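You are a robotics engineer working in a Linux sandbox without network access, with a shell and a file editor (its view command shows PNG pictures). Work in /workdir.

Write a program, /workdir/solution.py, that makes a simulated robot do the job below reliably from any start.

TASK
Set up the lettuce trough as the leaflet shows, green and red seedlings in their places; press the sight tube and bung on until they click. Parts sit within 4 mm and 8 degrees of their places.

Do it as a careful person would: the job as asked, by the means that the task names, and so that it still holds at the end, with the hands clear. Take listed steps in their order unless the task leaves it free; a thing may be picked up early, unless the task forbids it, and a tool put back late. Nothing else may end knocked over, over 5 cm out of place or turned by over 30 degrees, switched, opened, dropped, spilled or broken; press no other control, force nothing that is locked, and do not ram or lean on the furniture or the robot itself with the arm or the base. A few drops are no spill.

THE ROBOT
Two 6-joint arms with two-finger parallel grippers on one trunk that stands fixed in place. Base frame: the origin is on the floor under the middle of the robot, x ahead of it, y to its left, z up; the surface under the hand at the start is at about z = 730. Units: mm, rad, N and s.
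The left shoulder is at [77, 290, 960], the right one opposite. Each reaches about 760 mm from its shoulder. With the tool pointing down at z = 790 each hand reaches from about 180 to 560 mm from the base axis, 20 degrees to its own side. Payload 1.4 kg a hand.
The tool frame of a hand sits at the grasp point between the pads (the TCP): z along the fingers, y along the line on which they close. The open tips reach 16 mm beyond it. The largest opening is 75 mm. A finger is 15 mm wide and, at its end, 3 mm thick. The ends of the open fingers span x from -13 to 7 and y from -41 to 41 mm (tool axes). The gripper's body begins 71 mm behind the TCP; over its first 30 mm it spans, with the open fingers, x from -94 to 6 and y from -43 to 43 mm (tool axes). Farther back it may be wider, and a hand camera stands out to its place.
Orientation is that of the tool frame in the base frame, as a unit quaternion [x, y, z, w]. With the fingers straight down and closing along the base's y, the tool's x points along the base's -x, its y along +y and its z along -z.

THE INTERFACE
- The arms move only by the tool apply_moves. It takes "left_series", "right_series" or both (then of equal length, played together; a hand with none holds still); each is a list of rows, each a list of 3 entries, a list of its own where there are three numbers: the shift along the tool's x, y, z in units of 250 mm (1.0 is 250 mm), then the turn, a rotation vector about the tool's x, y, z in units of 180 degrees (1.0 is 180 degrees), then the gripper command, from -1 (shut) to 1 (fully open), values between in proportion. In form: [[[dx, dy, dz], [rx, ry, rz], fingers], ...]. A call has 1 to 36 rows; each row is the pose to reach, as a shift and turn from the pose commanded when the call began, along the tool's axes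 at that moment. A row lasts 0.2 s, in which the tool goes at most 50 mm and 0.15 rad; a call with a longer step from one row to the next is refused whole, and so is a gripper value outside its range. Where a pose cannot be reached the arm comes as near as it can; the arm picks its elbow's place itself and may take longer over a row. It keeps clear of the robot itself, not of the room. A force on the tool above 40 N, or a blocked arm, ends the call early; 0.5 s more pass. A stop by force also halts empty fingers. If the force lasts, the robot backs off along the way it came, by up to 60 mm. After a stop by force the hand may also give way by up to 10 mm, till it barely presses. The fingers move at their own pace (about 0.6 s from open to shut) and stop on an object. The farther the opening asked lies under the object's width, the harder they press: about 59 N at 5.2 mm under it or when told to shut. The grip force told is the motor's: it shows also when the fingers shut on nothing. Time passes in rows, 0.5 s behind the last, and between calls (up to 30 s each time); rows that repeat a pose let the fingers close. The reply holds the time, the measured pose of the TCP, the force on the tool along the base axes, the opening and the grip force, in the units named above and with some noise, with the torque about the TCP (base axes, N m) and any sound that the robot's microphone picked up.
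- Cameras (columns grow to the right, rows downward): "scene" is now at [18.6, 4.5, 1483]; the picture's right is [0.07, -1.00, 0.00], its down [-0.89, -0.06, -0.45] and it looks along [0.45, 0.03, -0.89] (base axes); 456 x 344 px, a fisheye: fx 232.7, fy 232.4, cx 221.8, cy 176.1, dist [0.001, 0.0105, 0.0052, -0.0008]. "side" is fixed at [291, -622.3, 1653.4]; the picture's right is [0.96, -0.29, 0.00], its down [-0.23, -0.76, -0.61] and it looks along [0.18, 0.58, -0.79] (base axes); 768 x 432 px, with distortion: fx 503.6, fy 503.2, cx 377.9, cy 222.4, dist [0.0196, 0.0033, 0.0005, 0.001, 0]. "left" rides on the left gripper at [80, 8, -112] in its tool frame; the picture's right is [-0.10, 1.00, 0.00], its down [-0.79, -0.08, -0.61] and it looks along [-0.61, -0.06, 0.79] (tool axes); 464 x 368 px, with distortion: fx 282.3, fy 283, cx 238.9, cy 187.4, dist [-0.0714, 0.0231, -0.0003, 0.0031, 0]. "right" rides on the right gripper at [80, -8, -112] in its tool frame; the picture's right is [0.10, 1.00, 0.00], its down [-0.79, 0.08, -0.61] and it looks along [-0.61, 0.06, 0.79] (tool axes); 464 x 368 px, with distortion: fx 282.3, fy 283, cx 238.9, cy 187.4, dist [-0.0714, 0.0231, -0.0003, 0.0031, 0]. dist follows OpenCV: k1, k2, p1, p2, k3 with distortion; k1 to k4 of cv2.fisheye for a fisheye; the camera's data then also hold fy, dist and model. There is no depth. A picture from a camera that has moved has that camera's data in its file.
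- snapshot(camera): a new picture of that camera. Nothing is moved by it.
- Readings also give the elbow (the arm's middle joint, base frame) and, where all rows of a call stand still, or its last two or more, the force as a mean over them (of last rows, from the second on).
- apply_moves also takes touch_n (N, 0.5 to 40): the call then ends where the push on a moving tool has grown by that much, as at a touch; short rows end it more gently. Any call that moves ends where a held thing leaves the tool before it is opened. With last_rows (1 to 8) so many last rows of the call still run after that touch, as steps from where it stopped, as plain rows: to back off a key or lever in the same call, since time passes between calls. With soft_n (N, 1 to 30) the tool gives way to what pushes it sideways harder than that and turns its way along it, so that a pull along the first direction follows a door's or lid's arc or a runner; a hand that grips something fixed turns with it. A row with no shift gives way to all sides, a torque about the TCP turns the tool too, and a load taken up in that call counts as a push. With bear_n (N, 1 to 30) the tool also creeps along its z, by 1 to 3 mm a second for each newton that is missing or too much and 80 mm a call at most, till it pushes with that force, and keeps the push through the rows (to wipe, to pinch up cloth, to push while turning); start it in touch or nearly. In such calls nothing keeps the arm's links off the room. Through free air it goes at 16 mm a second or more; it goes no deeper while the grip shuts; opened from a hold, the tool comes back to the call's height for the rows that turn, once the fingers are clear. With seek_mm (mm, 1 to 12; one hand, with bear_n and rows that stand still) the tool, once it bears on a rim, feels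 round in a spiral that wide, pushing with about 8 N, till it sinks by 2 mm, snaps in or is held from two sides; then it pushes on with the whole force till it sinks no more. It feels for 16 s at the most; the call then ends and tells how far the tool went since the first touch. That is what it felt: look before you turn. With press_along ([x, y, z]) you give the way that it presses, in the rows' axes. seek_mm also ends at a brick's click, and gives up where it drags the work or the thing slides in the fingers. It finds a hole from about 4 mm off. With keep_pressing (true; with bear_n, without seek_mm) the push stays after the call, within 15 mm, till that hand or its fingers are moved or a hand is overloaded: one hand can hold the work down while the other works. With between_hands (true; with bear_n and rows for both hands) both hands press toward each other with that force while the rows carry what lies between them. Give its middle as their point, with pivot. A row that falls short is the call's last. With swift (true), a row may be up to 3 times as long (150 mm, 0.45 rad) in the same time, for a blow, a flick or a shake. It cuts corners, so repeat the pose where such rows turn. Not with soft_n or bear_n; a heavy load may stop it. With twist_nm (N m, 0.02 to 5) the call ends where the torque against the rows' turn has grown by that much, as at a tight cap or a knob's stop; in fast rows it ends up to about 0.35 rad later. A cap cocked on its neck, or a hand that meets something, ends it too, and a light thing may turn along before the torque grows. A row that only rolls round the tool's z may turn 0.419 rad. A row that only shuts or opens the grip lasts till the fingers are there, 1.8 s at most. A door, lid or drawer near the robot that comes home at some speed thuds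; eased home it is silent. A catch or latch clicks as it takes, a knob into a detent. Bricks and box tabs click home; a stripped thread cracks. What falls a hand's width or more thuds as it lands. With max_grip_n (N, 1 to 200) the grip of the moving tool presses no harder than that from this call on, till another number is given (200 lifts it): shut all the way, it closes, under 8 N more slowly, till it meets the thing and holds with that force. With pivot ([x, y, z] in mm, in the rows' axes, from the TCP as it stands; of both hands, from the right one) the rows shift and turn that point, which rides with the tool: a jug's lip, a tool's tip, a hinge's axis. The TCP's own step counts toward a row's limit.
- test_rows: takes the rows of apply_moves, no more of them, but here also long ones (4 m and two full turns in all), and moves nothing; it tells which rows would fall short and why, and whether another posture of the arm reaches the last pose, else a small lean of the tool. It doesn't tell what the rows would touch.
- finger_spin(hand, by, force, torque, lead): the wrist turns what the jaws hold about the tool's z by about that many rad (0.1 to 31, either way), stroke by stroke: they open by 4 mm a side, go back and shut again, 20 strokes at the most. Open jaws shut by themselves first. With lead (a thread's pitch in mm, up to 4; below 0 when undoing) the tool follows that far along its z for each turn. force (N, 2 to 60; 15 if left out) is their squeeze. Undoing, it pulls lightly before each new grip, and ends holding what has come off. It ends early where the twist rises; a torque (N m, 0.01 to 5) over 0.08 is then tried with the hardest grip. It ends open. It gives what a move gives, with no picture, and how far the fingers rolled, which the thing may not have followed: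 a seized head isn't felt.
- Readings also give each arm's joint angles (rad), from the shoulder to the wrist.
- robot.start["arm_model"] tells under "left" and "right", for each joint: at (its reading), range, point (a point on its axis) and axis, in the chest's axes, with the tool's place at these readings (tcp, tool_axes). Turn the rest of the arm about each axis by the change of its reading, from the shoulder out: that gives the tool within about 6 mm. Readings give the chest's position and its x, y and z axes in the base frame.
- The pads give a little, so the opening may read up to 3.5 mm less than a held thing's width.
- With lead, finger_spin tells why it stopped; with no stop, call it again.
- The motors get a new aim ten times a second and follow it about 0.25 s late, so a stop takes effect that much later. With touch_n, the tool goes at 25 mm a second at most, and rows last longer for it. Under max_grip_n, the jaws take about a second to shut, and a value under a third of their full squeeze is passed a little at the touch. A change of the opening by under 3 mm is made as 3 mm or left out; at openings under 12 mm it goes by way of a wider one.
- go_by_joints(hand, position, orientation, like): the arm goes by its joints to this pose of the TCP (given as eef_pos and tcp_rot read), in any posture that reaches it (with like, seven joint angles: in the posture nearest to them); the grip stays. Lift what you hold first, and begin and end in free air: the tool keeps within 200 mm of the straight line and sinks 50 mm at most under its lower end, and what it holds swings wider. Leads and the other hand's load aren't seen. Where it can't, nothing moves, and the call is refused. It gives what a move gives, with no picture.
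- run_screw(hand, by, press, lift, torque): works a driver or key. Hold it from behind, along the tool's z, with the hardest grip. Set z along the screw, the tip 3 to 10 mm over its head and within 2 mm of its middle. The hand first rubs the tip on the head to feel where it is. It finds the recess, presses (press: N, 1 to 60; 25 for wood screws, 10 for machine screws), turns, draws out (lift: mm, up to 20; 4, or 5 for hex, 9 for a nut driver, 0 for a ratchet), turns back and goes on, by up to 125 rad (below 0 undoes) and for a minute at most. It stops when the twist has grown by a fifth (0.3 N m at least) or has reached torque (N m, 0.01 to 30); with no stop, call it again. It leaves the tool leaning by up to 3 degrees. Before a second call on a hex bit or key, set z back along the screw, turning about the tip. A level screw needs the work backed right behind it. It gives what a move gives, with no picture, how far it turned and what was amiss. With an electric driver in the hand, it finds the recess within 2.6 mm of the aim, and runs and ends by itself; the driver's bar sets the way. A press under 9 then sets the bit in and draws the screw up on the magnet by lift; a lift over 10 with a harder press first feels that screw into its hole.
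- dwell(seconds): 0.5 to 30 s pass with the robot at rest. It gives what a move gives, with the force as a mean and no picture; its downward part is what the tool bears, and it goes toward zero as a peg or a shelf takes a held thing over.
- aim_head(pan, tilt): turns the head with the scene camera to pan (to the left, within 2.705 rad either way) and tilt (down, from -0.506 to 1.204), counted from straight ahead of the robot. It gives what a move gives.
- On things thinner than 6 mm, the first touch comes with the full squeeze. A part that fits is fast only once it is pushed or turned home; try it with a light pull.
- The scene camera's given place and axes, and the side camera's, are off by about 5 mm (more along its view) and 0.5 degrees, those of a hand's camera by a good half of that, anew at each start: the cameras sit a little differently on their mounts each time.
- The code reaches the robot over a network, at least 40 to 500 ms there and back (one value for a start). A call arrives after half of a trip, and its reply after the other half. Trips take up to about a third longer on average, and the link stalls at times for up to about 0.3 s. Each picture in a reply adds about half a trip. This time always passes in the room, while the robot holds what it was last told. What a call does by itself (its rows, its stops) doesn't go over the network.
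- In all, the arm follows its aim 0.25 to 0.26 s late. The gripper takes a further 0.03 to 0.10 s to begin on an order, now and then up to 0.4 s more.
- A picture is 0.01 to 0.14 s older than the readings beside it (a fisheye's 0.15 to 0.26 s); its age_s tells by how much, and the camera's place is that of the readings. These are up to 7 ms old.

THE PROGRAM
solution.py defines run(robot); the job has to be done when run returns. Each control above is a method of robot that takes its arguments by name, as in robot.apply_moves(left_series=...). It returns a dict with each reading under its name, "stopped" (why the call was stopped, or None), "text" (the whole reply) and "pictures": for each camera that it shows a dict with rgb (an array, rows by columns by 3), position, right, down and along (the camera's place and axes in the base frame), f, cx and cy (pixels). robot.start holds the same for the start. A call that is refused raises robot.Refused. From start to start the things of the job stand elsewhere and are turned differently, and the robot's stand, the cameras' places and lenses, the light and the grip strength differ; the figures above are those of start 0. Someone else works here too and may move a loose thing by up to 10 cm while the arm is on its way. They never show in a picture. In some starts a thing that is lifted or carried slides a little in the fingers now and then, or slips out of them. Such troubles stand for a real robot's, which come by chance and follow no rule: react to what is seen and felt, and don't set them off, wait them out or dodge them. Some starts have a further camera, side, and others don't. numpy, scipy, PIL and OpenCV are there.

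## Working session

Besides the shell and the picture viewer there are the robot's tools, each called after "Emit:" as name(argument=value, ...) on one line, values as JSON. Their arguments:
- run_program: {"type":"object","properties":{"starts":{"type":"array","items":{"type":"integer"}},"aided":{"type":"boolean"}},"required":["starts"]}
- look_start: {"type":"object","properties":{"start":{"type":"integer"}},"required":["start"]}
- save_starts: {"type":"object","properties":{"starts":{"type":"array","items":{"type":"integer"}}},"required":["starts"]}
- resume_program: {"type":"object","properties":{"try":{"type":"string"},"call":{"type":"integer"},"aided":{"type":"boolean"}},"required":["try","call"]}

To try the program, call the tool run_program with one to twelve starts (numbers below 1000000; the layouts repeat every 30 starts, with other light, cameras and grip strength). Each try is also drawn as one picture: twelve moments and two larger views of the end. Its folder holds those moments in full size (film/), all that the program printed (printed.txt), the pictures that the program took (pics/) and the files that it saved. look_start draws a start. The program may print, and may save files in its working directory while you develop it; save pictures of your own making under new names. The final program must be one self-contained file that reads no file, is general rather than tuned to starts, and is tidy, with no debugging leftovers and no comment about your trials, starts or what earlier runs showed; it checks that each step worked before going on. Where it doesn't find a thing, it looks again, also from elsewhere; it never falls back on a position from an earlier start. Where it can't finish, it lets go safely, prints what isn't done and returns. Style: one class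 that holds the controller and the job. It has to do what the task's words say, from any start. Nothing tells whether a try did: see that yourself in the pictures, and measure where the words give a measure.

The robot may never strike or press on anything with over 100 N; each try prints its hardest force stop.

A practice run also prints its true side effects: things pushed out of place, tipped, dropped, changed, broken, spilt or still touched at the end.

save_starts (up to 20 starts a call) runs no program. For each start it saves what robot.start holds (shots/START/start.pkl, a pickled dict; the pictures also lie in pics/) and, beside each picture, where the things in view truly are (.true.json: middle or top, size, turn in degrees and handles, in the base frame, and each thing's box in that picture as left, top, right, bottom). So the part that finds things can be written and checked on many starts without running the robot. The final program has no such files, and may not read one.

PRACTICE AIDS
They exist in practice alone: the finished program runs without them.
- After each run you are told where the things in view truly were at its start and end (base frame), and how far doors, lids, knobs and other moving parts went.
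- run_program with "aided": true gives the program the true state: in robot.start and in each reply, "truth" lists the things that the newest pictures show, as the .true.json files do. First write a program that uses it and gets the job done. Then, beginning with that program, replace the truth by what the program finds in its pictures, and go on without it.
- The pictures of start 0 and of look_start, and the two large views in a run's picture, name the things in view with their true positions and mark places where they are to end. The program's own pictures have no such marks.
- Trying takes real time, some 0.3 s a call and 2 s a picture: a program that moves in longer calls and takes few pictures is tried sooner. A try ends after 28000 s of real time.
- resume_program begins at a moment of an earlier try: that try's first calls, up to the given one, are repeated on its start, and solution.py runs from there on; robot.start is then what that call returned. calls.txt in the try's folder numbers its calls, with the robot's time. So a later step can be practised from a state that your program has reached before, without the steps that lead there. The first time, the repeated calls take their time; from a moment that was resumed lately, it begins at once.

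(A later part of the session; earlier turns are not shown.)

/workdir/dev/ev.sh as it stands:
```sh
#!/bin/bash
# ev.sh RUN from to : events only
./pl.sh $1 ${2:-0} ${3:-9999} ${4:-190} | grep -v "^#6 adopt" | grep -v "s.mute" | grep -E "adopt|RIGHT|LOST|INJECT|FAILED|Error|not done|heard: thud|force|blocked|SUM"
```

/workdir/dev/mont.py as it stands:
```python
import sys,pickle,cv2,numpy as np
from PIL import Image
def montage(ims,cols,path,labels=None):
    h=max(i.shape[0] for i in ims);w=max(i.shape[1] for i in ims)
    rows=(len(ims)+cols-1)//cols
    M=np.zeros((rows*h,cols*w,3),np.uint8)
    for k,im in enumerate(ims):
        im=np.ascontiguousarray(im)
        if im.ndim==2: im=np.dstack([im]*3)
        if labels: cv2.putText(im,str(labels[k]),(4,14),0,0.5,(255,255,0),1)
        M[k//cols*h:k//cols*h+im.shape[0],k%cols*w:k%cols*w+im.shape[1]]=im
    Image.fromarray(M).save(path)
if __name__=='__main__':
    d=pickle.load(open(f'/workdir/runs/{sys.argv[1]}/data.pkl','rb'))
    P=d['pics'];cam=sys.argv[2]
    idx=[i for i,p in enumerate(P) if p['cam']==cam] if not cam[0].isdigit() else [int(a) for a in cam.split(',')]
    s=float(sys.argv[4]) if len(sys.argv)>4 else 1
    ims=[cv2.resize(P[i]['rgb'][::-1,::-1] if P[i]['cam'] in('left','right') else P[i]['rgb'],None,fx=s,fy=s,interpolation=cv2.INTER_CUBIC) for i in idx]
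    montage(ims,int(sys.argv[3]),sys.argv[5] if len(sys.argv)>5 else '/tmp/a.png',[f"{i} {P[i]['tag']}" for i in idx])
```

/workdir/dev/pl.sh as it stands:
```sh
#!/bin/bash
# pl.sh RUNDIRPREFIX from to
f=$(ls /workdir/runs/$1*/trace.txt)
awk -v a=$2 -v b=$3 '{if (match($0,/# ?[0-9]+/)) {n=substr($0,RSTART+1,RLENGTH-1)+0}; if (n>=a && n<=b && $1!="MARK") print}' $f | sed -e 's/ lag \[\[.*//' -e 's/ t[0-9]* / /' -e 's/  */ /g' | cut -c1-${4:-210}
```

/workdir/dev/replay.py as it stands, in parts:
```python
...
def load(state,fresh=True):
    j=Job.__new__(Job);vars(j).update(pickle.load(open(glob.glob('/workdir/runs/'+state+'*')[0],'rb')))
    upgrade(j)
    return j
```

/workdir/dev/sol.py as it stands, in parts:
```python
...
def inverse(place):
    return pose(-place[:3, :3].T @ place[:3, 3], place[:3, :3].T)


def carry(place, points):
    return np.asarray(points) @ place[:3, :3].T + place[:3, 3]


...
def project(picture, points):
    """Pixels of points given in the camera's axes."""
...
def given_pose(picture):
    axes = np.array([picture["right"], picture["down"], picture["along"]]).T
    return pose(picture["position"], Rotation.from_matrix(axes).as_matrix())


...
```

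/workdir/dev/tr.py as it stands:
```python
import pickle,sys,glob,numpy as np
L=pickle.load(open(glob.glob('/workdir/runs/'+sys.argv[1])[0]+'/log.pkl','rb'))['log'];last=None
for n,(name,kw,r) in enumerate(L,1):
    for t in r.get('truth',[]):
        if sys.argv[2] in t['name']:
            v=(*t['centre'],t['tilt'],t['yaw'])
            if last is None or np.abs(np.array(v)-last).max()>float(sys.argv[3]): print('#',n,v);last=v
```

Emit:
run_program(starts=[1,2,3,4,5,6,7,8], aided=true)

```text
start 1: the program ran to its end; ended at 286 s after 84 calls; force stops 0; side effects: none; picture: runs/055_start1/film.png
truly, at the start (base frame, mm): lettuce trough middle [478.0, 32.0, 773.0], turned -90.0 degrees; level float middle [634.0, -204.0, 783.0], turned -90.0 degrees; trough lid middle [652.0, 31.0, 755.0], turned -90.0 degrees; net cup middle [456.0, 267.0, 761.0], turned -90.0 degrees; green lettuce seedling middle [453.0, -278.0, 777.0], turned -90.0 degrees; net cup middle [456.0, 342.0, 761.0], turned -90.0 degrees; red lettuce seedling middle [454.0, -203.0, 777.0], turned -40.0 degrees; net cup middle [456.0, 417.0, 761.0], turned -90.0 degrees; green lettuce seedling middle [533.0, -279.0, 777.0], turned 10.0 degrees; net cup middle [536.0, 266.0, 761.0], turned -90.0 degrees; red lettuce seedling middle [453.0, -353.0, 777.0], turned 60.0 degrees; net cup middle [536.0, 341.0, 761.0], turned -90.0 degrees; green lettuce seedling middle [533.0, -354.0, 777.0], turned 110.0 degrees; net cup middle [536.0, 416.0, 761.0], turned -90.0 degrees; red lettuce seedling middle [534.0, -204.0, 777.0], turned 160.0 degrees; sight tube middle [633.0, -279.0, 762.0], turned -90.0 degrees
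truly, at the end (base frame, mm): lettuce trough middle [478.0, 32.0, 773.0], turned -90.0 degrees; level float middle [634.0, -204.0, 783.0], turned -92.0 degrees; trough lid middle [652.0, 31.0, 755.0], turned -90.0 degrees; net cup middle [456.0, 267.0, 761.0], turned -90.0 degrees; green lettuce seedling middle [453.0, -278.0, 777.0], turned -90.0 degrees; net cup middle [456.0, 342.0, 761.0], turned -90.0 degrees; red lettuce seedling middle [454.0, -203.0, 777.0], turned -40.0 degrees; net cup middle [456.0, 417.0, 761.0], turned -90.0 degrees; green lettuce seedling middle [533.0, -279.0, 777.0], turned 10.0 degrees; net cup middle [536.0, 266.0, 761.0], turned -90.0 degrees; red lettuce seedling middle [453.0, -353.0, 777.0], turned 60.0 degrees; net cup middle [536.0, 341.0, 761.0], turned -90.0 degrees; green lettuce seedling middle [533.0, -354.0, 777.0], turned 110.0 degrees; net cup middle [536.0, 416.0, 761.0], turned -90.0 degrees; red lettuce seedling middle [534.0, -204.0, 777.0], turned 160.0 degrees; sight tube middle [666.0, -267.0, 751.0], turned -68.0 degrees
#64 t205 SUM [('sight tube', [666.0, -267.0, 751.0], 90)]
 #83 t285 SUM [('level float', [634.0, -204.0, 783.0], 0)]
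 SUM lid 184.4/0 float1 138.7/0 cup6 317.7/0 red3 415.1/0 green3 345.8/0 tube1 182.0/90
 real 496 sim 285 calls 84

start 2: the program ran to its end; ended at 230 s after 66 calls; force stops 0; side effects: none; picture: runs/055_start2/film.png
truly, at the start (base frame, mm): lettuce trough middle [480.0, 43.0, 773.0], turned -90.0 degrees; level float middle [638.0, -192.0, 783.0], turned -90.0 degrees; trough lid middle [654.0, 43.0, 755.0], turned -90.0 degrees; net cup middle [456.0, 277.0, 761.0], turned -90.0 degrees; green lettuce seedling middle [458.0, -268.0, 777.0], turned -90.0 degrees; net cup middle [456.0, 352.0, 761.0], turned -90.0 degrees; red lettuce seedling middle [458.0, -193.0, 777.0], turned -40.0 degrees; net cup middle [456.0, 427.0, 761.0], turned -90.0 degrees; green lettuce seedling middle [538.0, -267.0, 777.0], turned 10.0 degrees; net cup middle [536.0, 278.0, 761.0], turned -90.0 degrees; red lettuce seedling middle [459.0, -343.0, 777.0], turned 60.0 degrees; net cup middle [536.0, 353.0, 761.0], turned -90.0 degrees; green lettuce seedling middle [539.0, -342.0, 777.0], turned 110.0 degrees; net cup middle [536.0, 428.0, 761.0], turned -90.0 degrees; red lettuce seedling middle [538.0, -192.0, 777.0], turned 160.0 degrees; sight tube middle [638.0, -267.0, 762.0], turned -90.0 degrees
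truly, at the end (base frame, mm): lettuce trough middle [480.0, 43.0, 773.0], turned -90.0 degrees; level float middle [639.0, -192.0, 783.0], turned -91.0 degrees; trough lid middle [654.0, 43.0, 755.0], turned -90.0 degrees; net cup middle [456.0, 277.0, 761.0], turned -90.0 degrees; green lettuce seedling middle [458.0, -268.0, 777.0], turned -90.0 degrees; net cup middle [456.0, 352.0, 761.0], turned -90.0 degrees; red lettuce seedling middle [458.0, -193.0, 777.0], turned -40.0 degrees; net cup middle [456.0, 427.0, 761.0], turned -90.0 degrees; green lettuce seedling middle [538.0, -267.0, 777.0], turned 10.0 degrees; net cup middle [536.0, 278.0, 761.0], turned -90.0 degrees; red lettuce seedling middle [459.0, -343.0, 777.0], turned 60.0 degrees; net cup middle [536.0, 353.0, 761.0], turned -90.0 degrees; green lettuce seedling middle [539.0, -342.0, 777.0], turned 110.0 degrees; net cup middle [536.0, 428.0, 761.0], turned -90.0 degrees; red lettuce seedling middle [538.0, -192.0, 777.0], turned 160.0 degrees; sight tube middle [648.0, -233.0, 751.0], turned -16.0 degrees
#52 t168 SUM [('sight tube', [648.0, -233.0, 751.0], 90)]
 #65 t229 SUM [('level float', [639.0, -192.0, 783.0], 0)]
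 SUM lid 184.4/0 float1 137.7/0 cup6 317.0/0 red3 414.4/0 green3 345.0/0 tube1 163.5/90
 real 411 sim 229 calls 66

start 3: the program ran to its end; ended at 272 s after 84 calls; force stops 0; side effects: none; picture: runs/055_start3/film.png
truly, at the start (base frame, mm): lettuce trough middle [488.0, 30.0, 773.0], turned -90.0 degrees; level float middle [645.0, -205.0, 783.0], turned -90.0 degrees; trough lid middle [662.0, 30.0, 755.0], turned -90.0 degrees; net cup middle [465.0, 265.0, 761.0], turned -90.0 degrees; green lettuce seedling middle [465.0, -280.0, 777.0], turned -90.0 degrees; net cup middle [465.0, 340.0, 761.0], turned -90.0 degrees; red lettuce seedling middle [465.0, -205.0, 777.0], turned -40.0 degrees; net cup middle [465.0, 415.0, 761.0], turned -90.0 degrees; green lettuce seedling middle [545.0, -280.0, 777.0], turned 10.0 degrees; net cup middle [545.0, 265.0, 761.0], turned -90.0 degrees; red lettuce seedling middle [465.0, -355.0, 777.0], turned 60.0 degrees; net cup middle [545.0, 340.0, 761.0], turned -90.0 degrees; green lettuce seedling middle [545.0, -355.0, 777.0], turned 110.0 degrees; net cup middle [545.0, 415.0, 761.0], turned -90.0 degrees; red lettuce seedling middle [545.0, -205.0, 777.0], turned 160.0 degrees; sight tube middle [645.0, -280.0, 762.0], turned -90.0 degrees
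truly, at the end (base frame, mm): lettuce trough middle [488.0, 30.0, 773.0], turned -90.0 degrees; level float middle [646.0, -203.0, 783.0], turned -89.0 degrees; trough lid middle [662.0, 30.0, 755.0], turned -90.0 degrees; net cup middle [465.0, 265.0, 761.0], turned -90.0 degrees; green lettuce seedling middle [465.0, -280.0, 777.0], turned -90.0 degrees; net cup middle [465.0, 340.0, 761.0], turned -90.0 degrees; red lettuce seedling middle [465.0, -205.0, 777.0], turned -40.0 degrees; net cup middle [465.0, 415.0, 761.0], turned -90.0 degrees; green lettuce seedling middle [545.0, -280.0, 777.0], turned 10.0 degrees; net cup middle [545.0, 265.0, 761.0], turned -90.0 degrees; red lettuce seedling middle [465.0, -355.0, 777.0], turned 60.0 degrees; net cup middle [545.0, 340.0, 761.0], turned -90.0 degrees; green lettuce seedling middle [545.0, -355.0, 777.0], turned 110.0 degrees; net cup middle [545.0, 415.0, 761.0], turned -90.0 degrees; red lettuce seedling middle [545.0, -205.0, 777.0], turned 160.0 degrees; sight tube middle [657.0, -248.0, 751.0], turned -22.0 degrees
#64 t194 SUM [('sight tube', [657.0, -248.0, 751.0], 90)]
 #83 t272 SUM [('level float', [646.0, -203.0, 783.0], 0)]
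 SUM lid 184.4/0 float1 136.3/0 cup6 317.4/0 red3 414.8/0 green3 345.4/0 tube1 165.3/90
 real 460 sim 272 calls 84

start 4: the program ran to its end; ended at 209 s after 70 calls; force stops 0; side effects: none; picture: runs/055_start4/film.png
truly, at the start (base frame, mm): lettuce trough middle [474.0, 34.0, 773.0], turned -91.0 degrees; level float middle [629.0, -203.0, 783.0], turned -91.0 degrees; trough lid middle [648.0, 32.0, 755.0], turned -91.0 degrees; net cup middle [454.0, 269.0, 761.0], turned -91.0 degrees; green lettuce seedling middle [448.0, -276.0, 777.0], turned -91.0 degrees; net cup middle [455.0, 344.0, 761.0], turned -91.0 degrees; red lettuce seedling middle [449.0, -201.0, 777.0], turned -41.0 degrees; net cup middle [456.0, 419.0, 761.0], turned -91.0 degrees; green lettuce seedling middle [528.0, -277.0, 777.0], turned 9.0 degrees; net cup middle [534.0, 268.0, 761.0], turned -91.0 degrees; red lettuce seedling middle [447.0, -351.0, 777.0], turned 59.0 degrees; net cup middle [535.0, 343.0, 761.0], turned -91.0 degrees; green lettuce seedling middle [527.0, -352.0, 777.0], turned 109.0 degrees; net cup middle [536.0, 418.0, 761.0], turned -91.0 degrees; red lettuce seedling middle [529.0, -202.0, 777.0], turned 159.0 degrees; sight tube middle [628.0, -278.0, 762.0], turned -91.0 degrees
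truly, at the end (base frame, mm): lettuce trough middle [474.0, 34.0, 773.0], turned -91.0 degrees; level float middle [627.0, -200.0, 783.0], turned -93.0 degrees; trough lid middle [648.0, 32.0, 755.0], turned -91.0 degrees; net cup middle [454.0, 269.0, 761.0], turned -91.0 degrees; green lettuce seedling middle [448.0, -276.0, 777.0], turned -91.0 degrees; net cup middle [455.0, 344.0, 761.0], turned -91.0 degrees; red lettuce seedling middle [449.0, -201.0, 777.0], turned -41.0 degrees; net cup middle [456.0, 419.0, 761.0], turned -91.0 degrees; green lettuce seedling middle [528.0, -277.0, 777.0], turned 9.0 degrees; net cup middle [534.0, 268.0, 761.0], turned -91.0 degrees; red lettuce seedling middle [447.0, -351.0, 777.0], turned 59.0 degrees; net cup middle [535.0, 343.0, 761.0], turned -91.0 degrees; green lettuce seedling middle [527.0, -352.0, 777.0], turned 109.0 degrees; net cup middle [536.0, 418.0, 761.0], turned -91.0 degrees; red lettuce seedling middle [529.0, -202.0, 777.0], turned 159.0 degrees; sight tube middle [329.0, -237.0, 753.0], turned -121.0 degrees
#56 t148 SUM [('sight tube', [329.0, -237.0, 753.0], 0)]
 #69 t208 SUM [('level float', [627.0, -200.0, 783.0], 0)]
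 SUM lid 184.4/0 float1 136.1/0 cup6 317.0/0 red3 414.4/0 green3 345.9/0 tube1 378.7/0
 real 394 sim 208 calls 70

start 5: the program ran to its end; ended at 259 s after 80 calls; force stops 0; side effects: none; picture: runs/055_start5/film.png
truly, at the start (base frame, mm): lettuce trough middle [477.0, 31.0, 773.0], turned -89.0 degrees; level float middle [637.0, -202.0, 783.0], turned -89.0 degrees; trough lid middle [651.0, 33.0, 755.0], turned -89.0 degrees; net cup middle [451.0, 266.0, 761.0], turned -89.0 degrees; green lettuce seedling middle [458.0, -279.0, 777.0], turned -89.0 degrees; net cup middle [450.0, 341.0, 761.0], turned -89.0 degrees; red lettuce seedling middle [457.0, -204.0, 777.0], turned -39.0 degrees; net cup middle [449.0, 416.0, 761.0], turned -89.0 degrees; green lettuce seedling middle [538.0, -278.0, 777.0], turned 11.0 degrees; net cup middle [531.0, 267.0, 761.0], turned -89.0 degrees; red lettuce seedling middle [458.0, -354.0, 777.0], turned 61.0 degrees; net cup middle [530.0, 342.0, 761.0], turned -89.0 degrees; green lettuce seedling middle [538.0, -353.0, 777.0], turned 111.0 degrees; net cup middle [529.0, 417.0, 761.0], turned -89.0 degrees; red lettuce seedling middle [537.0, -203.0, 777.0], turned 161.0 degrees; sight tube middle [638.0, -277.0, 762.0], turned -89.0 degrees
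truly, at the end (base frame, mm): lettuce trough middle [477.0, 31.0, 773.0], turned -89.0 degrees; level float middle [637.0, -202.0, 783.0], turned -90.0 degrees; trough lid middle [651.0, 33.0, 755.0], turned -89.0 degrees; net cup middle [451.0, 266.0, 761.0], turned -89.0 degrees; green lettuce seedling middle [458.0, -279.0, 777.0], turned -89.0 degrees; net cup middle [450.0, 341.0, 761.0], turned -89.0 degrees; red lettuce seedling middle [457.0, -204.0, 777.0], turned -39.0 degrees; net cup middle [449.0, 416.0, 761.0], turned -89.0 degrees; green lettuce seedling middle [538.0, -278.0, 777.0], turned 11.0 degrees; net cup middle [531.0, 267.0, 761.0], turned -89.0 degrees; red lettuce seedling middle [458.0, -354.0, 777.0], turned 61.0 degrees; net cup middle [530.0, 342.0, 761.0], turned -89.0 degrees; green lettuce seedling middle [538.0, -353.0, 777.0], turned 111.0 degrees; net cup middle [529.0, 417.0, 761.0], turned -89.0 degrees; red lettuce seedling middle [537.0, -203.0, 777.0], turned 161.0 degrees; sight tube middle [670.0, -265.0, 751.0], turned -67.0 degrees
#62 t186 SUM [('sight tube', [670.0, -265.0, 751.0], 90)]
 #79 t259 SUM [('level float', [637.0, -202.0, 783.0], 0)]
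 SUM lid 184.4/0 float1 138.5/0 cup6 317.8/0 red3 415.2/0 green3 345.0/0 tube1 182.3/90
 real 485 sim 259 calls 80

start 6: the program ran to its end; ended at 159 s after 48 calls; force stops 0; side effects: none; picture: runs/055_start6/film.png
truly, at the start (base frame, mm): lettuce trough middle [480.0, 35.0, 773.0], turned -90.0 degrees; level float middle [637.0, -200.0, 783.0], turned -90.0 degrees; trough lid middle [654.0, 35.0, 755.0], turned -90.0 degrees; net cup middle [458.0, 270.0, 761.0], turned -90.0 degrees; green lettuce seedling middle [457.0, -275.0, 777.0], turned -90.0 degrees; net cup middle [458.0, 345.0, 761.0], turned -90.0 degrees; red lettuce seedling middle [457.0, -200.0, 777.0], turned -40.0 degrees; net cup middle [458.0, 420.0, 761.0], turned -90.0 degrees; green lettuce seedling middle [537.0, -275.0, 777.0], turned 10.0 degrees; net cup middle [538.0, 270.0, 761.0], turned -90.0 degrees; red lettuce seedling middle [457.0, -350.0, 777.0], turned 60.0 degrees; net cup middle [538.0, 345.0, 761.0], turned -90.0 degrees; green lettuce seedling middle [537.0, -350.0, 777.0], turned 110.0 degrees; net cup middle [538.0, 420.0, 761.0], turned -90.0 degrees; red lettuce seedling middle [537.0, -200.0, 777.0], turned 160.0 degrees; sight tube middle [637.0, -275.0, 762.0], turned -90.0 degrees
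truly, at the end (base frame, mm): lettuce trough middle [480.0, 35.0, 773.0], turned -90.0 degrees; level float middle [638.0, -203.0, 783.0], turned -92.0 degrees; trough lid middle [654.0, 35.0, 755.0], turned -90.0 degrees; net cup middle [458.0, 270.0, 761.0], turned -90.0 degrees; green lettuce seedling middle [457.0, -275.0, 777.0], turned -90.0 degrees; net cup middle [458.0, 345.0, 761.0], turned -90.0 degrees; red lettuce seedling middle [457.0, -200.0, 777.0], turned -40.0 degrees; net cup middle [458.0, 420.0, 761.0], turned -90.0 degrees; green lettuce seedling middle [537.0, -275.0, 777.0], turned 10.0 degrees; net cup middle [538.0, 270.0, 761.0], turned -90.0 degrees; red lettuce seedling middle [457.0, -350.0, 777.0], turned 60.0 degrees; net cup middle [538.0, 345.0, 761.0], turned -90.0 degrees; green lettuce seedling middle [537.0, -350.0, 777.0], turned 110.0 degrees; net cup middle [538.0, 420.0, 761.0], turned -90.0 degrees; red lettuce seedling middle [537.0, -200.0, 777.0], turned 160.0 degrees; sight tube middle [644.0, -240.0, 751.0], turned -11.0 degrees
#34 t97 SUM [('sight tube', [644.0, -240.0, 751.0], 90)]
 #47 t158 SUM [('level float', [638.0, -203.0, 783.0], 0)]
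 SUM lid 184.4/0 float1 140.6/0 cup6 316.9/0 red3 414.8/0 green3 345.4/0 tube1 163.5/90
 real 304 sim 158 calls 48

start 7: the program ran to its end; ended at 297 s after 88 calls; force stops 0; side effects: none; picture: runs/055_start7/film.png
truly, at the start (base frame, mm): lettuce trough middle [488.0, 30.0, 773.0], turned -90.0 degrees; level float middle [645.0, -205.0, 783.0], turned -90.0 degrees; trough lid middle [662.0, 30.0, 755.0], turned -90.0 degrees; net cup middle [465.0, 265.0, 761.0], turned -90.0 degrees; green lettuce seedling middle [465.0, -280.0, 777.0], turned -90.0 degrees; net cup middle [465.0, 340.0, 761.0], turned -90.0 degrees; red lettuce seedling middle [465.0, -205.0, 777.0], turned -40.0 degrees; net cup middle [465.0, 415.0, 761.0], turned -90.0 degrees; green lettuce seedling middle [545.0, -280.0, 777.0], turned 10.0 degrees; net cup middle [545.0, 265.0, 761.0], turned -90.0 degrees; red lettuce seedling middle [465.0, -355.0, 777.0], turned 60.0 degrees; net cup middle [545.0, 340.0, 761.0], turned -90.0 degrees; green lettuce seedling middle [545.0, -355.0, 777.0], turned 110.0 degrees; net cup middle [545.0, 415.0, 761.0], turned -90.0 degrees; red lettuce seedling middle [545.0, -205.0, 777.0], turned 160.0 degrees; sight tube middle [645.0, -280.0, 762.0], turned -90.0 degrees
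truly, at the end (base frame, mm): lettuce trough middle [488.0, 30.0, 773.0], turned -90.0 degrees; level float middle [645.0, -206.0, 783.0], turned -90.0 degrees; trough lid middle [662.0, 30.0, 755.0], turned -90.0 degrees; net cup middle [465.0, 265.0, 761.0], turned -90.0 degrees; green lettuce seedling middle [465.0, -280.0, 777.0], turned -90.0 degrees; net cup middle [465.0, 340.0, 761.0], turned -90.0 degrees; red lettuce seedling middle [465.0, -205.0, 777.0], turned -40.0 degrees; net cup middle [465.0, 415.0, 761.0], turned -90.0 degrees; green lettuce seedling middle [545.0, -280.0, 777.0], turned 10.0 degrees; net cup middle [545.0, 265.0, 761.0], turned -90.0 degrees; red lettuce seedling middle [465.0, -355.0, 777.0], turned 60.0 degrees; net cup middle [545.0, 340.0, 761.0], turned -90.0 degrees; green lettuce seedling middle [545.0, -355.0, 777.0], turned 110.0 degrees; net cup middle [545.0, 415.0, 761.0], turned -90.0 degrees; red lettuce seedling middle [545.0, -205.0, 777.0], turned 160.0 degrees; sight tube middle [656.0, -313.0, 751.0], turned -160.0 degrees
#68 t215 SUM [('sight tube', [656.0, -313.0, 751.0], 90)]
 #87 t296 SUM [('level float', [645.0, -206.0, 783.0], 0)]
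 SUM lid 184.4/0 float1 139.2/0 cup6 317.4/0 red3 414.8/0 green3 345.4/0 tube1 228.9/90
 real 505 sim 296 calls 88

start 8: the program ran to its end; ended at 261 s after 72 calls; force stops 0; side effects: none; picture: runs/055_start8/film.png
truly, at the start (base frame, mm): lettuce trough middle [488.0, 30.0, 773.0], turned -90.0 degrees; level float middle [645.0, -205.0, 783.0], turned -90.0 degrees; trough lid middle [662.0, 30.0, 755.0], turned -90.0 degrees; net cup middle [465.0, 265.0, 761.0], turned -90.0 degrees; green lettuce seedling middle [465.0, -280.0, 777.0], turned -90.0 degrees; net cup middle [465.0, 340.0, 761.0], turned -90.0 degrees; red lettuce seedling middle [465.0, -205.0, 777.0], turned -40.0 degrees; net cup middle [465.0, 415.0, 761.0], turned -90.0 degrees; green lettuce seedling middle [545.0, -280.0, 777.0], turned 10.0 degrees; net cup middle [545.0, 265.0, 761.0], turned -90.0 degrees; red lettuce seedling middle [465.0, -355.0, 777.0], turned 60.0 degrees; net cup middle [545.0, 340.0, 761.0], turned -90.0 degrees; green lettuce seedling middle [545.0, -355.0, 777.0], turned 110.0 degrees; net cup middle [545.0, 415.0, 761.0], turned -90.0 degrees; red lettuce seedling middle [545.0, -205.0, 777.0], turned 160.0 degrees; sight tube middle [645.0, -280.0, 762.0], turned -90.0 degrees
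truly, at the end (base frame, mm): lettuce trough middle [488.0, 30.0, 773.0], turned -90.0 degrees; level float middle [645.0, -204.0, 783.0], turned -91.0 degrees; trough lid middle [662.0, 30.0, 755.0], turned -90.0 degrees; net cup middle [465.0, 265.0, 761.0], turned -90.0 degrees; green lettuce seedling middle [465.0, -280.0, 777.0], turned -90.0 degrees; net cup middle [465.0, 340.0, 761.0], turned -90.0 degrees; red lettuce seedling middle [465.0, -205.0, 777.0], turned -40.0 degrees; net cup middle [465.0, 415.0, 761.0], turned -90.0 degrees; green lettuce seedling middle [545.0, -280.0, 777.0], turned 10.0 degrees; net cup middle [545.0, 265.0, 761.0], turned -90.0 degrees; red lettuce seedling middle [465.0, -355.0, 777.0], turned 60.0 degrees; net cup middle [545.0, 340.0, 761.0], turned -90.0 degrees; green lettuce seedling middle [545.0, -355.0, 777.0], turned 110.0 degrees; net cup middle [545.0, 415.0, 761.0], turned -90.0 degrees; red lettuce seedling middle [545.0, -205.0, 777.0], turned 160.0 degrees; sight tube middle [679.0, -293.0, 751.0], turned -113.0 degrees
#52 t179 SUM [('sight tube', [679.0, -293.0, 751.0], 90)]
 #71 t260 SUM [('level float', [645.0, -204.0, 783.0], 0)]
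 SUM lid 184.4/0 float1 137.5/0 cup6 317.4/0 red3 414.8/0 green3 345.4/0 tube1 206.6/90
 real 491 sim 260 calls 72
```

```bash
cd /workdir/dev; for s in 1 2 6 8; do echo == $s; ./ev.sh 055_start$s 14 999 170 | head -14; done; python3 tr.py 055_start1 float 3
```

```text
== 1
#19 adopt tube [ 648.3 -273. 735.8] lean 0 head -0 True ev 20 0.90 votes 0.00 0.00 TRUE tilt 0 err [15.3 6. -3.7]
#26 INJECT knock tube 27
#32 FAILED lost
#38 FAILED lost
#44 FAILED lost
#50 FAILED lost
#56 FAILED lost
#62 FAILED lost
#64 SUM [('sight tube', [666.0, -267.0, 751.0], 90)]
#71 INJECT knock float -18
#75 adopt float [ 649. -197.1 736.4] lean 0 head -0 True ev 38 0.88 votes 0.00 0.00 TRUE tilt 0 err [15. 6.9 -2.6]
#83 SUM [('level float', [634.0, -204.0, 783.0], 0)]
SUM lid 184.4/0 float1 138.7/0 cup6 317.7/0 red3 415.1/0 green3 345.8/0 tube1 182.0/90
== 2
#19 adopt tube [ 656.5 -273.6 733.6] lean 0 head -0 True ev 21 0.90 votes 0.00 0.00 TRUE tilt 0 err [18.5 -6.6 -5.9]
#26 INJECT knock tube 113
#32 FAILED lost
#38 adopt tube [ 660. -260.2 745.8] lean 90 head 75 False
#38 FAILED lost
#44 adopt tube [ 660. -260.2 745.8] lean 90 head 75 False
#44 FAILED lost
#50 adopt tube [ 660. -260.2 745.9] lean 90 head 75 False
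#50 adopt tube [ 668. -210.1 745.6] lean 90 head -103 True ev 11 0.73 votes 0.00 0.00 TRUE tilt 90 err [14.9 1. -5.4]
#50 RIGHT tube [ 668. -210.1 745.6] head -103 None took 0.8
#50 FAILED no plan
#52 SUM [('sight tube', [648.0, -233.0, 751.0], 90)]
#59 INJECT knock float -37
#63 adopt float [ 658.1 -198.5 733.8] lean 0 head -0 True ev 32 0.88 votes 0.00 0.00 TRUE tilt 0 err [19.1 -6.5 -5.2]
== 6
#19 adopt tube [ 655. -267.4 740.5] lean 0 head -0 True ev 20 0.90 votes 0.00 0.00 TRUE tilt 0 err [18. 7.6 1. ]
#26 INJECT knock tube 109
#32 adopt tube [ 662.5 -203.4 753.4] lean 90 head -98 True ev 11 0.73 votes 0.00 0.00 TRUE tilt 90 err [15.4 14.3 2.5]
#32 RIGHT tube [ 662.5 -203.4 753.4] head -98 None took 0.3
#32 FAILED no plan
#34 SUM [('sight tube', [644.0, -240.0, 751.0], 90)]
#41 INJECT knock float -13
#45 adopt float [ 656.1 -194.6 741.5] lean 0 head -0 True ev 36 1.00 votes 0.00 0.00 TRUE tilt 0 err [18.1 8.4 2.5]
#47 SUM [('level float', [638.0, -203.0, 783.0], 0)]
SUM lid 184.4/0 float1 140.6/0 cup6 316.9/0 red3 414.8/0 green3 345.4/0 tube1 163.5/90
== 8
#19 adopt tube [ 656.3 -286.7 731. ] lean 0 head -0 True ev 21 0.90 votes 0.00 0.00 TRUE tilt 0 err [11.3 -6.7 -8.5]
#26 INJECT knock tube -26
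#30 FAILED lost
#34 FAILED lost
#38 FAILED lost
#42 FAILED lost
#46 FAILED lost
#50 FAILED lost
#52 SUM [('sight tube', [679.0, -293.0, 751.0], 90)]
#59 INJECT knock float -80
#63 adopt float [ 657.3 -209.8 732.8] lean 0 head -0 True ev 38 0.98 votes 0.00 0.00 TRUE tilt 0 err [12.3 -5.8 -6.2]
#71 SUM [('level float', [645.0, -204.0, 783.0], 0)]
SUM lid 184.4/0 float1 137.5/0 cup6 317.4/0 red3 414.8/0 green3 345.4/0 tube1 206.6/90
# 1 (634.0, -204.0, 783.0, 0, -90.0)
# 70 (637.0, -209.0, 784.0, 8, -91.0)
# 71 (634.0, -204.0, 783.0, 0, -92.0)
```

```bash
cd /workdir/dev; ./pl.sh 055_start1 26 32 220; ./pl.sh 055_start8 26 30 220;./pl.sh 055_start6 26 32 220; cat > crops.py <<'E'
import sys,glob,pickle,numpy as np,cv2
from wrap import *
from mont import montage
ims=[];names=[]
for d in sorted(glob.glob('/workdir/runs/055_*')):
    L=pickle.load(open(d+'/log.pkl','rb'))['log'];k=0
    for n,(name,kw,r) in enumerate(L,1):
        if name=='snapshot' and n>26 and kw['camera']=='right' and k<3:
            t=[t for t in r['truth'] if 'tube' in t['name']]
            if not t or t[0]['tilt']<45: continue
            p=r['pictures']['right'];rgb=p['rgb'].astype(float)
            b=cv2.GaussianBlur(np.log(rgb[...,2]+8)-np.log(rgb[...,0]+8),(0,0),1.5)
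            u=project(p,carry(inverse(given_pose(p)),t[0]['centre'])).astype(int)
            x0,y0=np.clip(u-60,0,[344,248]);y,x=np.unravel_index(b[y0:y0+120,x0:x0+120].argmax(),(120,120));x,y=np.clip([x+x0-40,y+y0-40],0,[384,288])
            ims.append(cv2.resize(p['rgb'][y:y+80,x:x+80][::-1,::-1].copy(),None,fx=3.2,fy=3.2,interpolation=cv2.INTER_CUBIC));names.append(d[-1]+'#%d'%n);k+=1
montage(ims,6,'/tmp/a.png',names)
E
python3 crops.py
```

```text
#26 slide right off [-1.1 -1. -6.9] F [-0.4, -0.1, -0.2] w 0.0
#26 INJECT knock tube 27
#27 travel right [ 572. -298.3 889.3] off [-1.1 2.3 -1.9] w 74.9
#28 look right jump [ 0.2 0.6 -0.3] 0.0 fing64:1.00 fing67:1.00 
#28 sweep tube 414 2.0s 0.26(625,-278 h14 p89) 0.25(630,-286 h29 p89) 0.25(718,-249 h-165 p89) 0.24(719,-261 h180 p89) 0.24(720,-276 h165 p89)
#28 sweep tube 7 0.0s 0.07(625,-277 h14 p89) 0.07(630,-286 h29 p89) 0.06(625,-269 h0 p89) 0.06(719,-253 h-165 p89) 0.06(720,-265 h180 p89)
#29 travel right [ 574.4 -238.2 889.2] off [-1.8 -1.3 0.5] w 74.9
#30 look right jump [ 0. -0.3 0.4] 0.1 fing64:1.00 fing67:1.00 
#30 sweep tube 1041 13.3s 0.48(617,-461 h135 p89) 0.43(619,-458 h150 p89) 0.40(586,-428 h-45 p89) 0.39(610,-469 h119 p89) 0.36(628,-286 h29 p89)
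#30 sweep tube 113 1.2s 0.20(619,-458 h135 p89) 0.17(620,-458 h150 p89) 0.14(587,-427 h-45 p89) 0.13(629,-286 h29 p89) 0.12(613,-466 h119 p89)
#31 travel right [ 550.3 -432.8 880.2] off [ 0. 1.2 -3.7] w 74.9
#32 look right jump [0. 0.5 0.4] 0.1 mat56:0.55 fing64:0.98 fing67:1.00 
#32 sweep tube 2 0.0s 0.07(616,-462 h150 p89) 0.04(615,-462 h135 p89)
#32 FAILED lost
#26 slide right off [-2.8 -0. -6. ] F [-1.7, 0.4, -1.6] w 0.0
#26 INJECT knock tube -26
#27 travel right [ 570.8 -311.1 885.2] off [-1. 2.1 -4.4] w 74.9
#28 look right jump [-0.1 0.9 0.4] 0.2 fing64:1.00 fing67:1.00 
#28 sweep tube 313 1.2s 0.38(638,-271 h-30 p89) 0.36(633,-281 h-14 p89) 0.36(642,-266 h-45 p89) 0.34(690,-278 h-45 p89) 0.33(726,-302 h165 p89)
#28 sweep tube 18 0.1s 0.15(638,-272 h-30 p89) 0.15(635,-272 h-45 p67) 0.14(633,-281 h-14 p89) 0.11(642,-265 h-45 p89) 0.11(726,-302 h165 p89)
#29 travel right [ 575.1 -251. 885.4] off [-0.6 -1.6 0.4] w 74.9
#30 look right jump [0.1 0. 0.8] 0.1 fing64:1.00 fing67:1.00 
#30 sweep tube 1132 14.4s 0.34(536,-453 h45 p89) 0.33(567,-418 h-135 p89) 0.32(606,-473 h119 p67) 0.32(580,-491 h45 p89) 0.31(600,-450 h-120 p89)
#30 sweep tube 90 1.0s 0.12(607,-473 h119 p67) 0.11(626,-277 h-14 p67) 0.11(610,-469 h135 p67) 0.10(610,-469 h135 p67) 0.10(612,-471 h150 p89)
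#30 FAILED lost
#26 slide right off [-0.4 -0.6 -2.3] F [-2.3, 0.0, -0.5] w 0.0
#26 INJECT knock tube 109
#27 travel right [ 572.2 -293.7 893.2] off [-1.1 0.8 -2. ] w 75.0
#28 look right jump [-0.2 0.1 -0.5] 0.1 fing62:0.97 fing65:0.98 
#28 sweep tube 414 2.6s 0.36(647,-290 h75 p89) 0.35(659,-291 h90 p89) 0.35(657,-291 h90 p89) 0.34(647,-290 h75 p89) 0.32(668,-203 h-105 p89)
#28 sweep tube 22 0.1s 0.14(647,-290 h75 p89) 0.13(657,-291 h90 p89) 0.13(647,-290 h75 p89) 0.13(657,-291 h90 p89) 0.12(647,-294 h90 p67)
#29 travel right [ 573.3 -233.1 893.4] off [-1. 0. 0.3] w 75.0
#30 look right jump [-2.2 0.2 0.7] 0.2 fing62:0.98 fing65:0.98 
#30 sweep tube 1041 14.4s 0.78(668,-209 h-105 p89) 0.76(661,-208 h-90 p89) 0.71(659,-208 h-90 p89) 0.67(655,-254 h75 p89) 0.64(670,-209 h-105 p89)
#30 sweep tube 113 1.3s 0.64(667,-209 h-105 p89) 0.58(662,-209 h-90 p89) 0.55(662,-209 h-90 p89) 0.53(667,-209 h-105 p89) 0.42(656,-254 h75 p89)
#31 travel right [ 577.4 -242.4 894.5] off [-3.7 1.1 0.4] w 75.0
#32 look right jump [-0.1 0.6 -1. ] 0.2 fing62:0.98 fing65:0.95 
#32 sweep tube 14 0.1s 0.32(668,-205 h-105 p89) 0.29(668,-205 h-105 p89) 0.26(660,-205 h-90 p89) 0.25(660,-205 h-90 p89) 0.21(655,-252 h75 p89)
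#32 adopt tube [ 662.5 -203.4 753.4] lean 90 head -98 True ev 11 0.73 votes 0.00 0.00 TRUE tilt 90 err [15.4 14.3 2.5]
#32 RIGHT tube [ 662.5 -203.4 753.4] head -98 None took 0.3
#32 FAILED no plan
```

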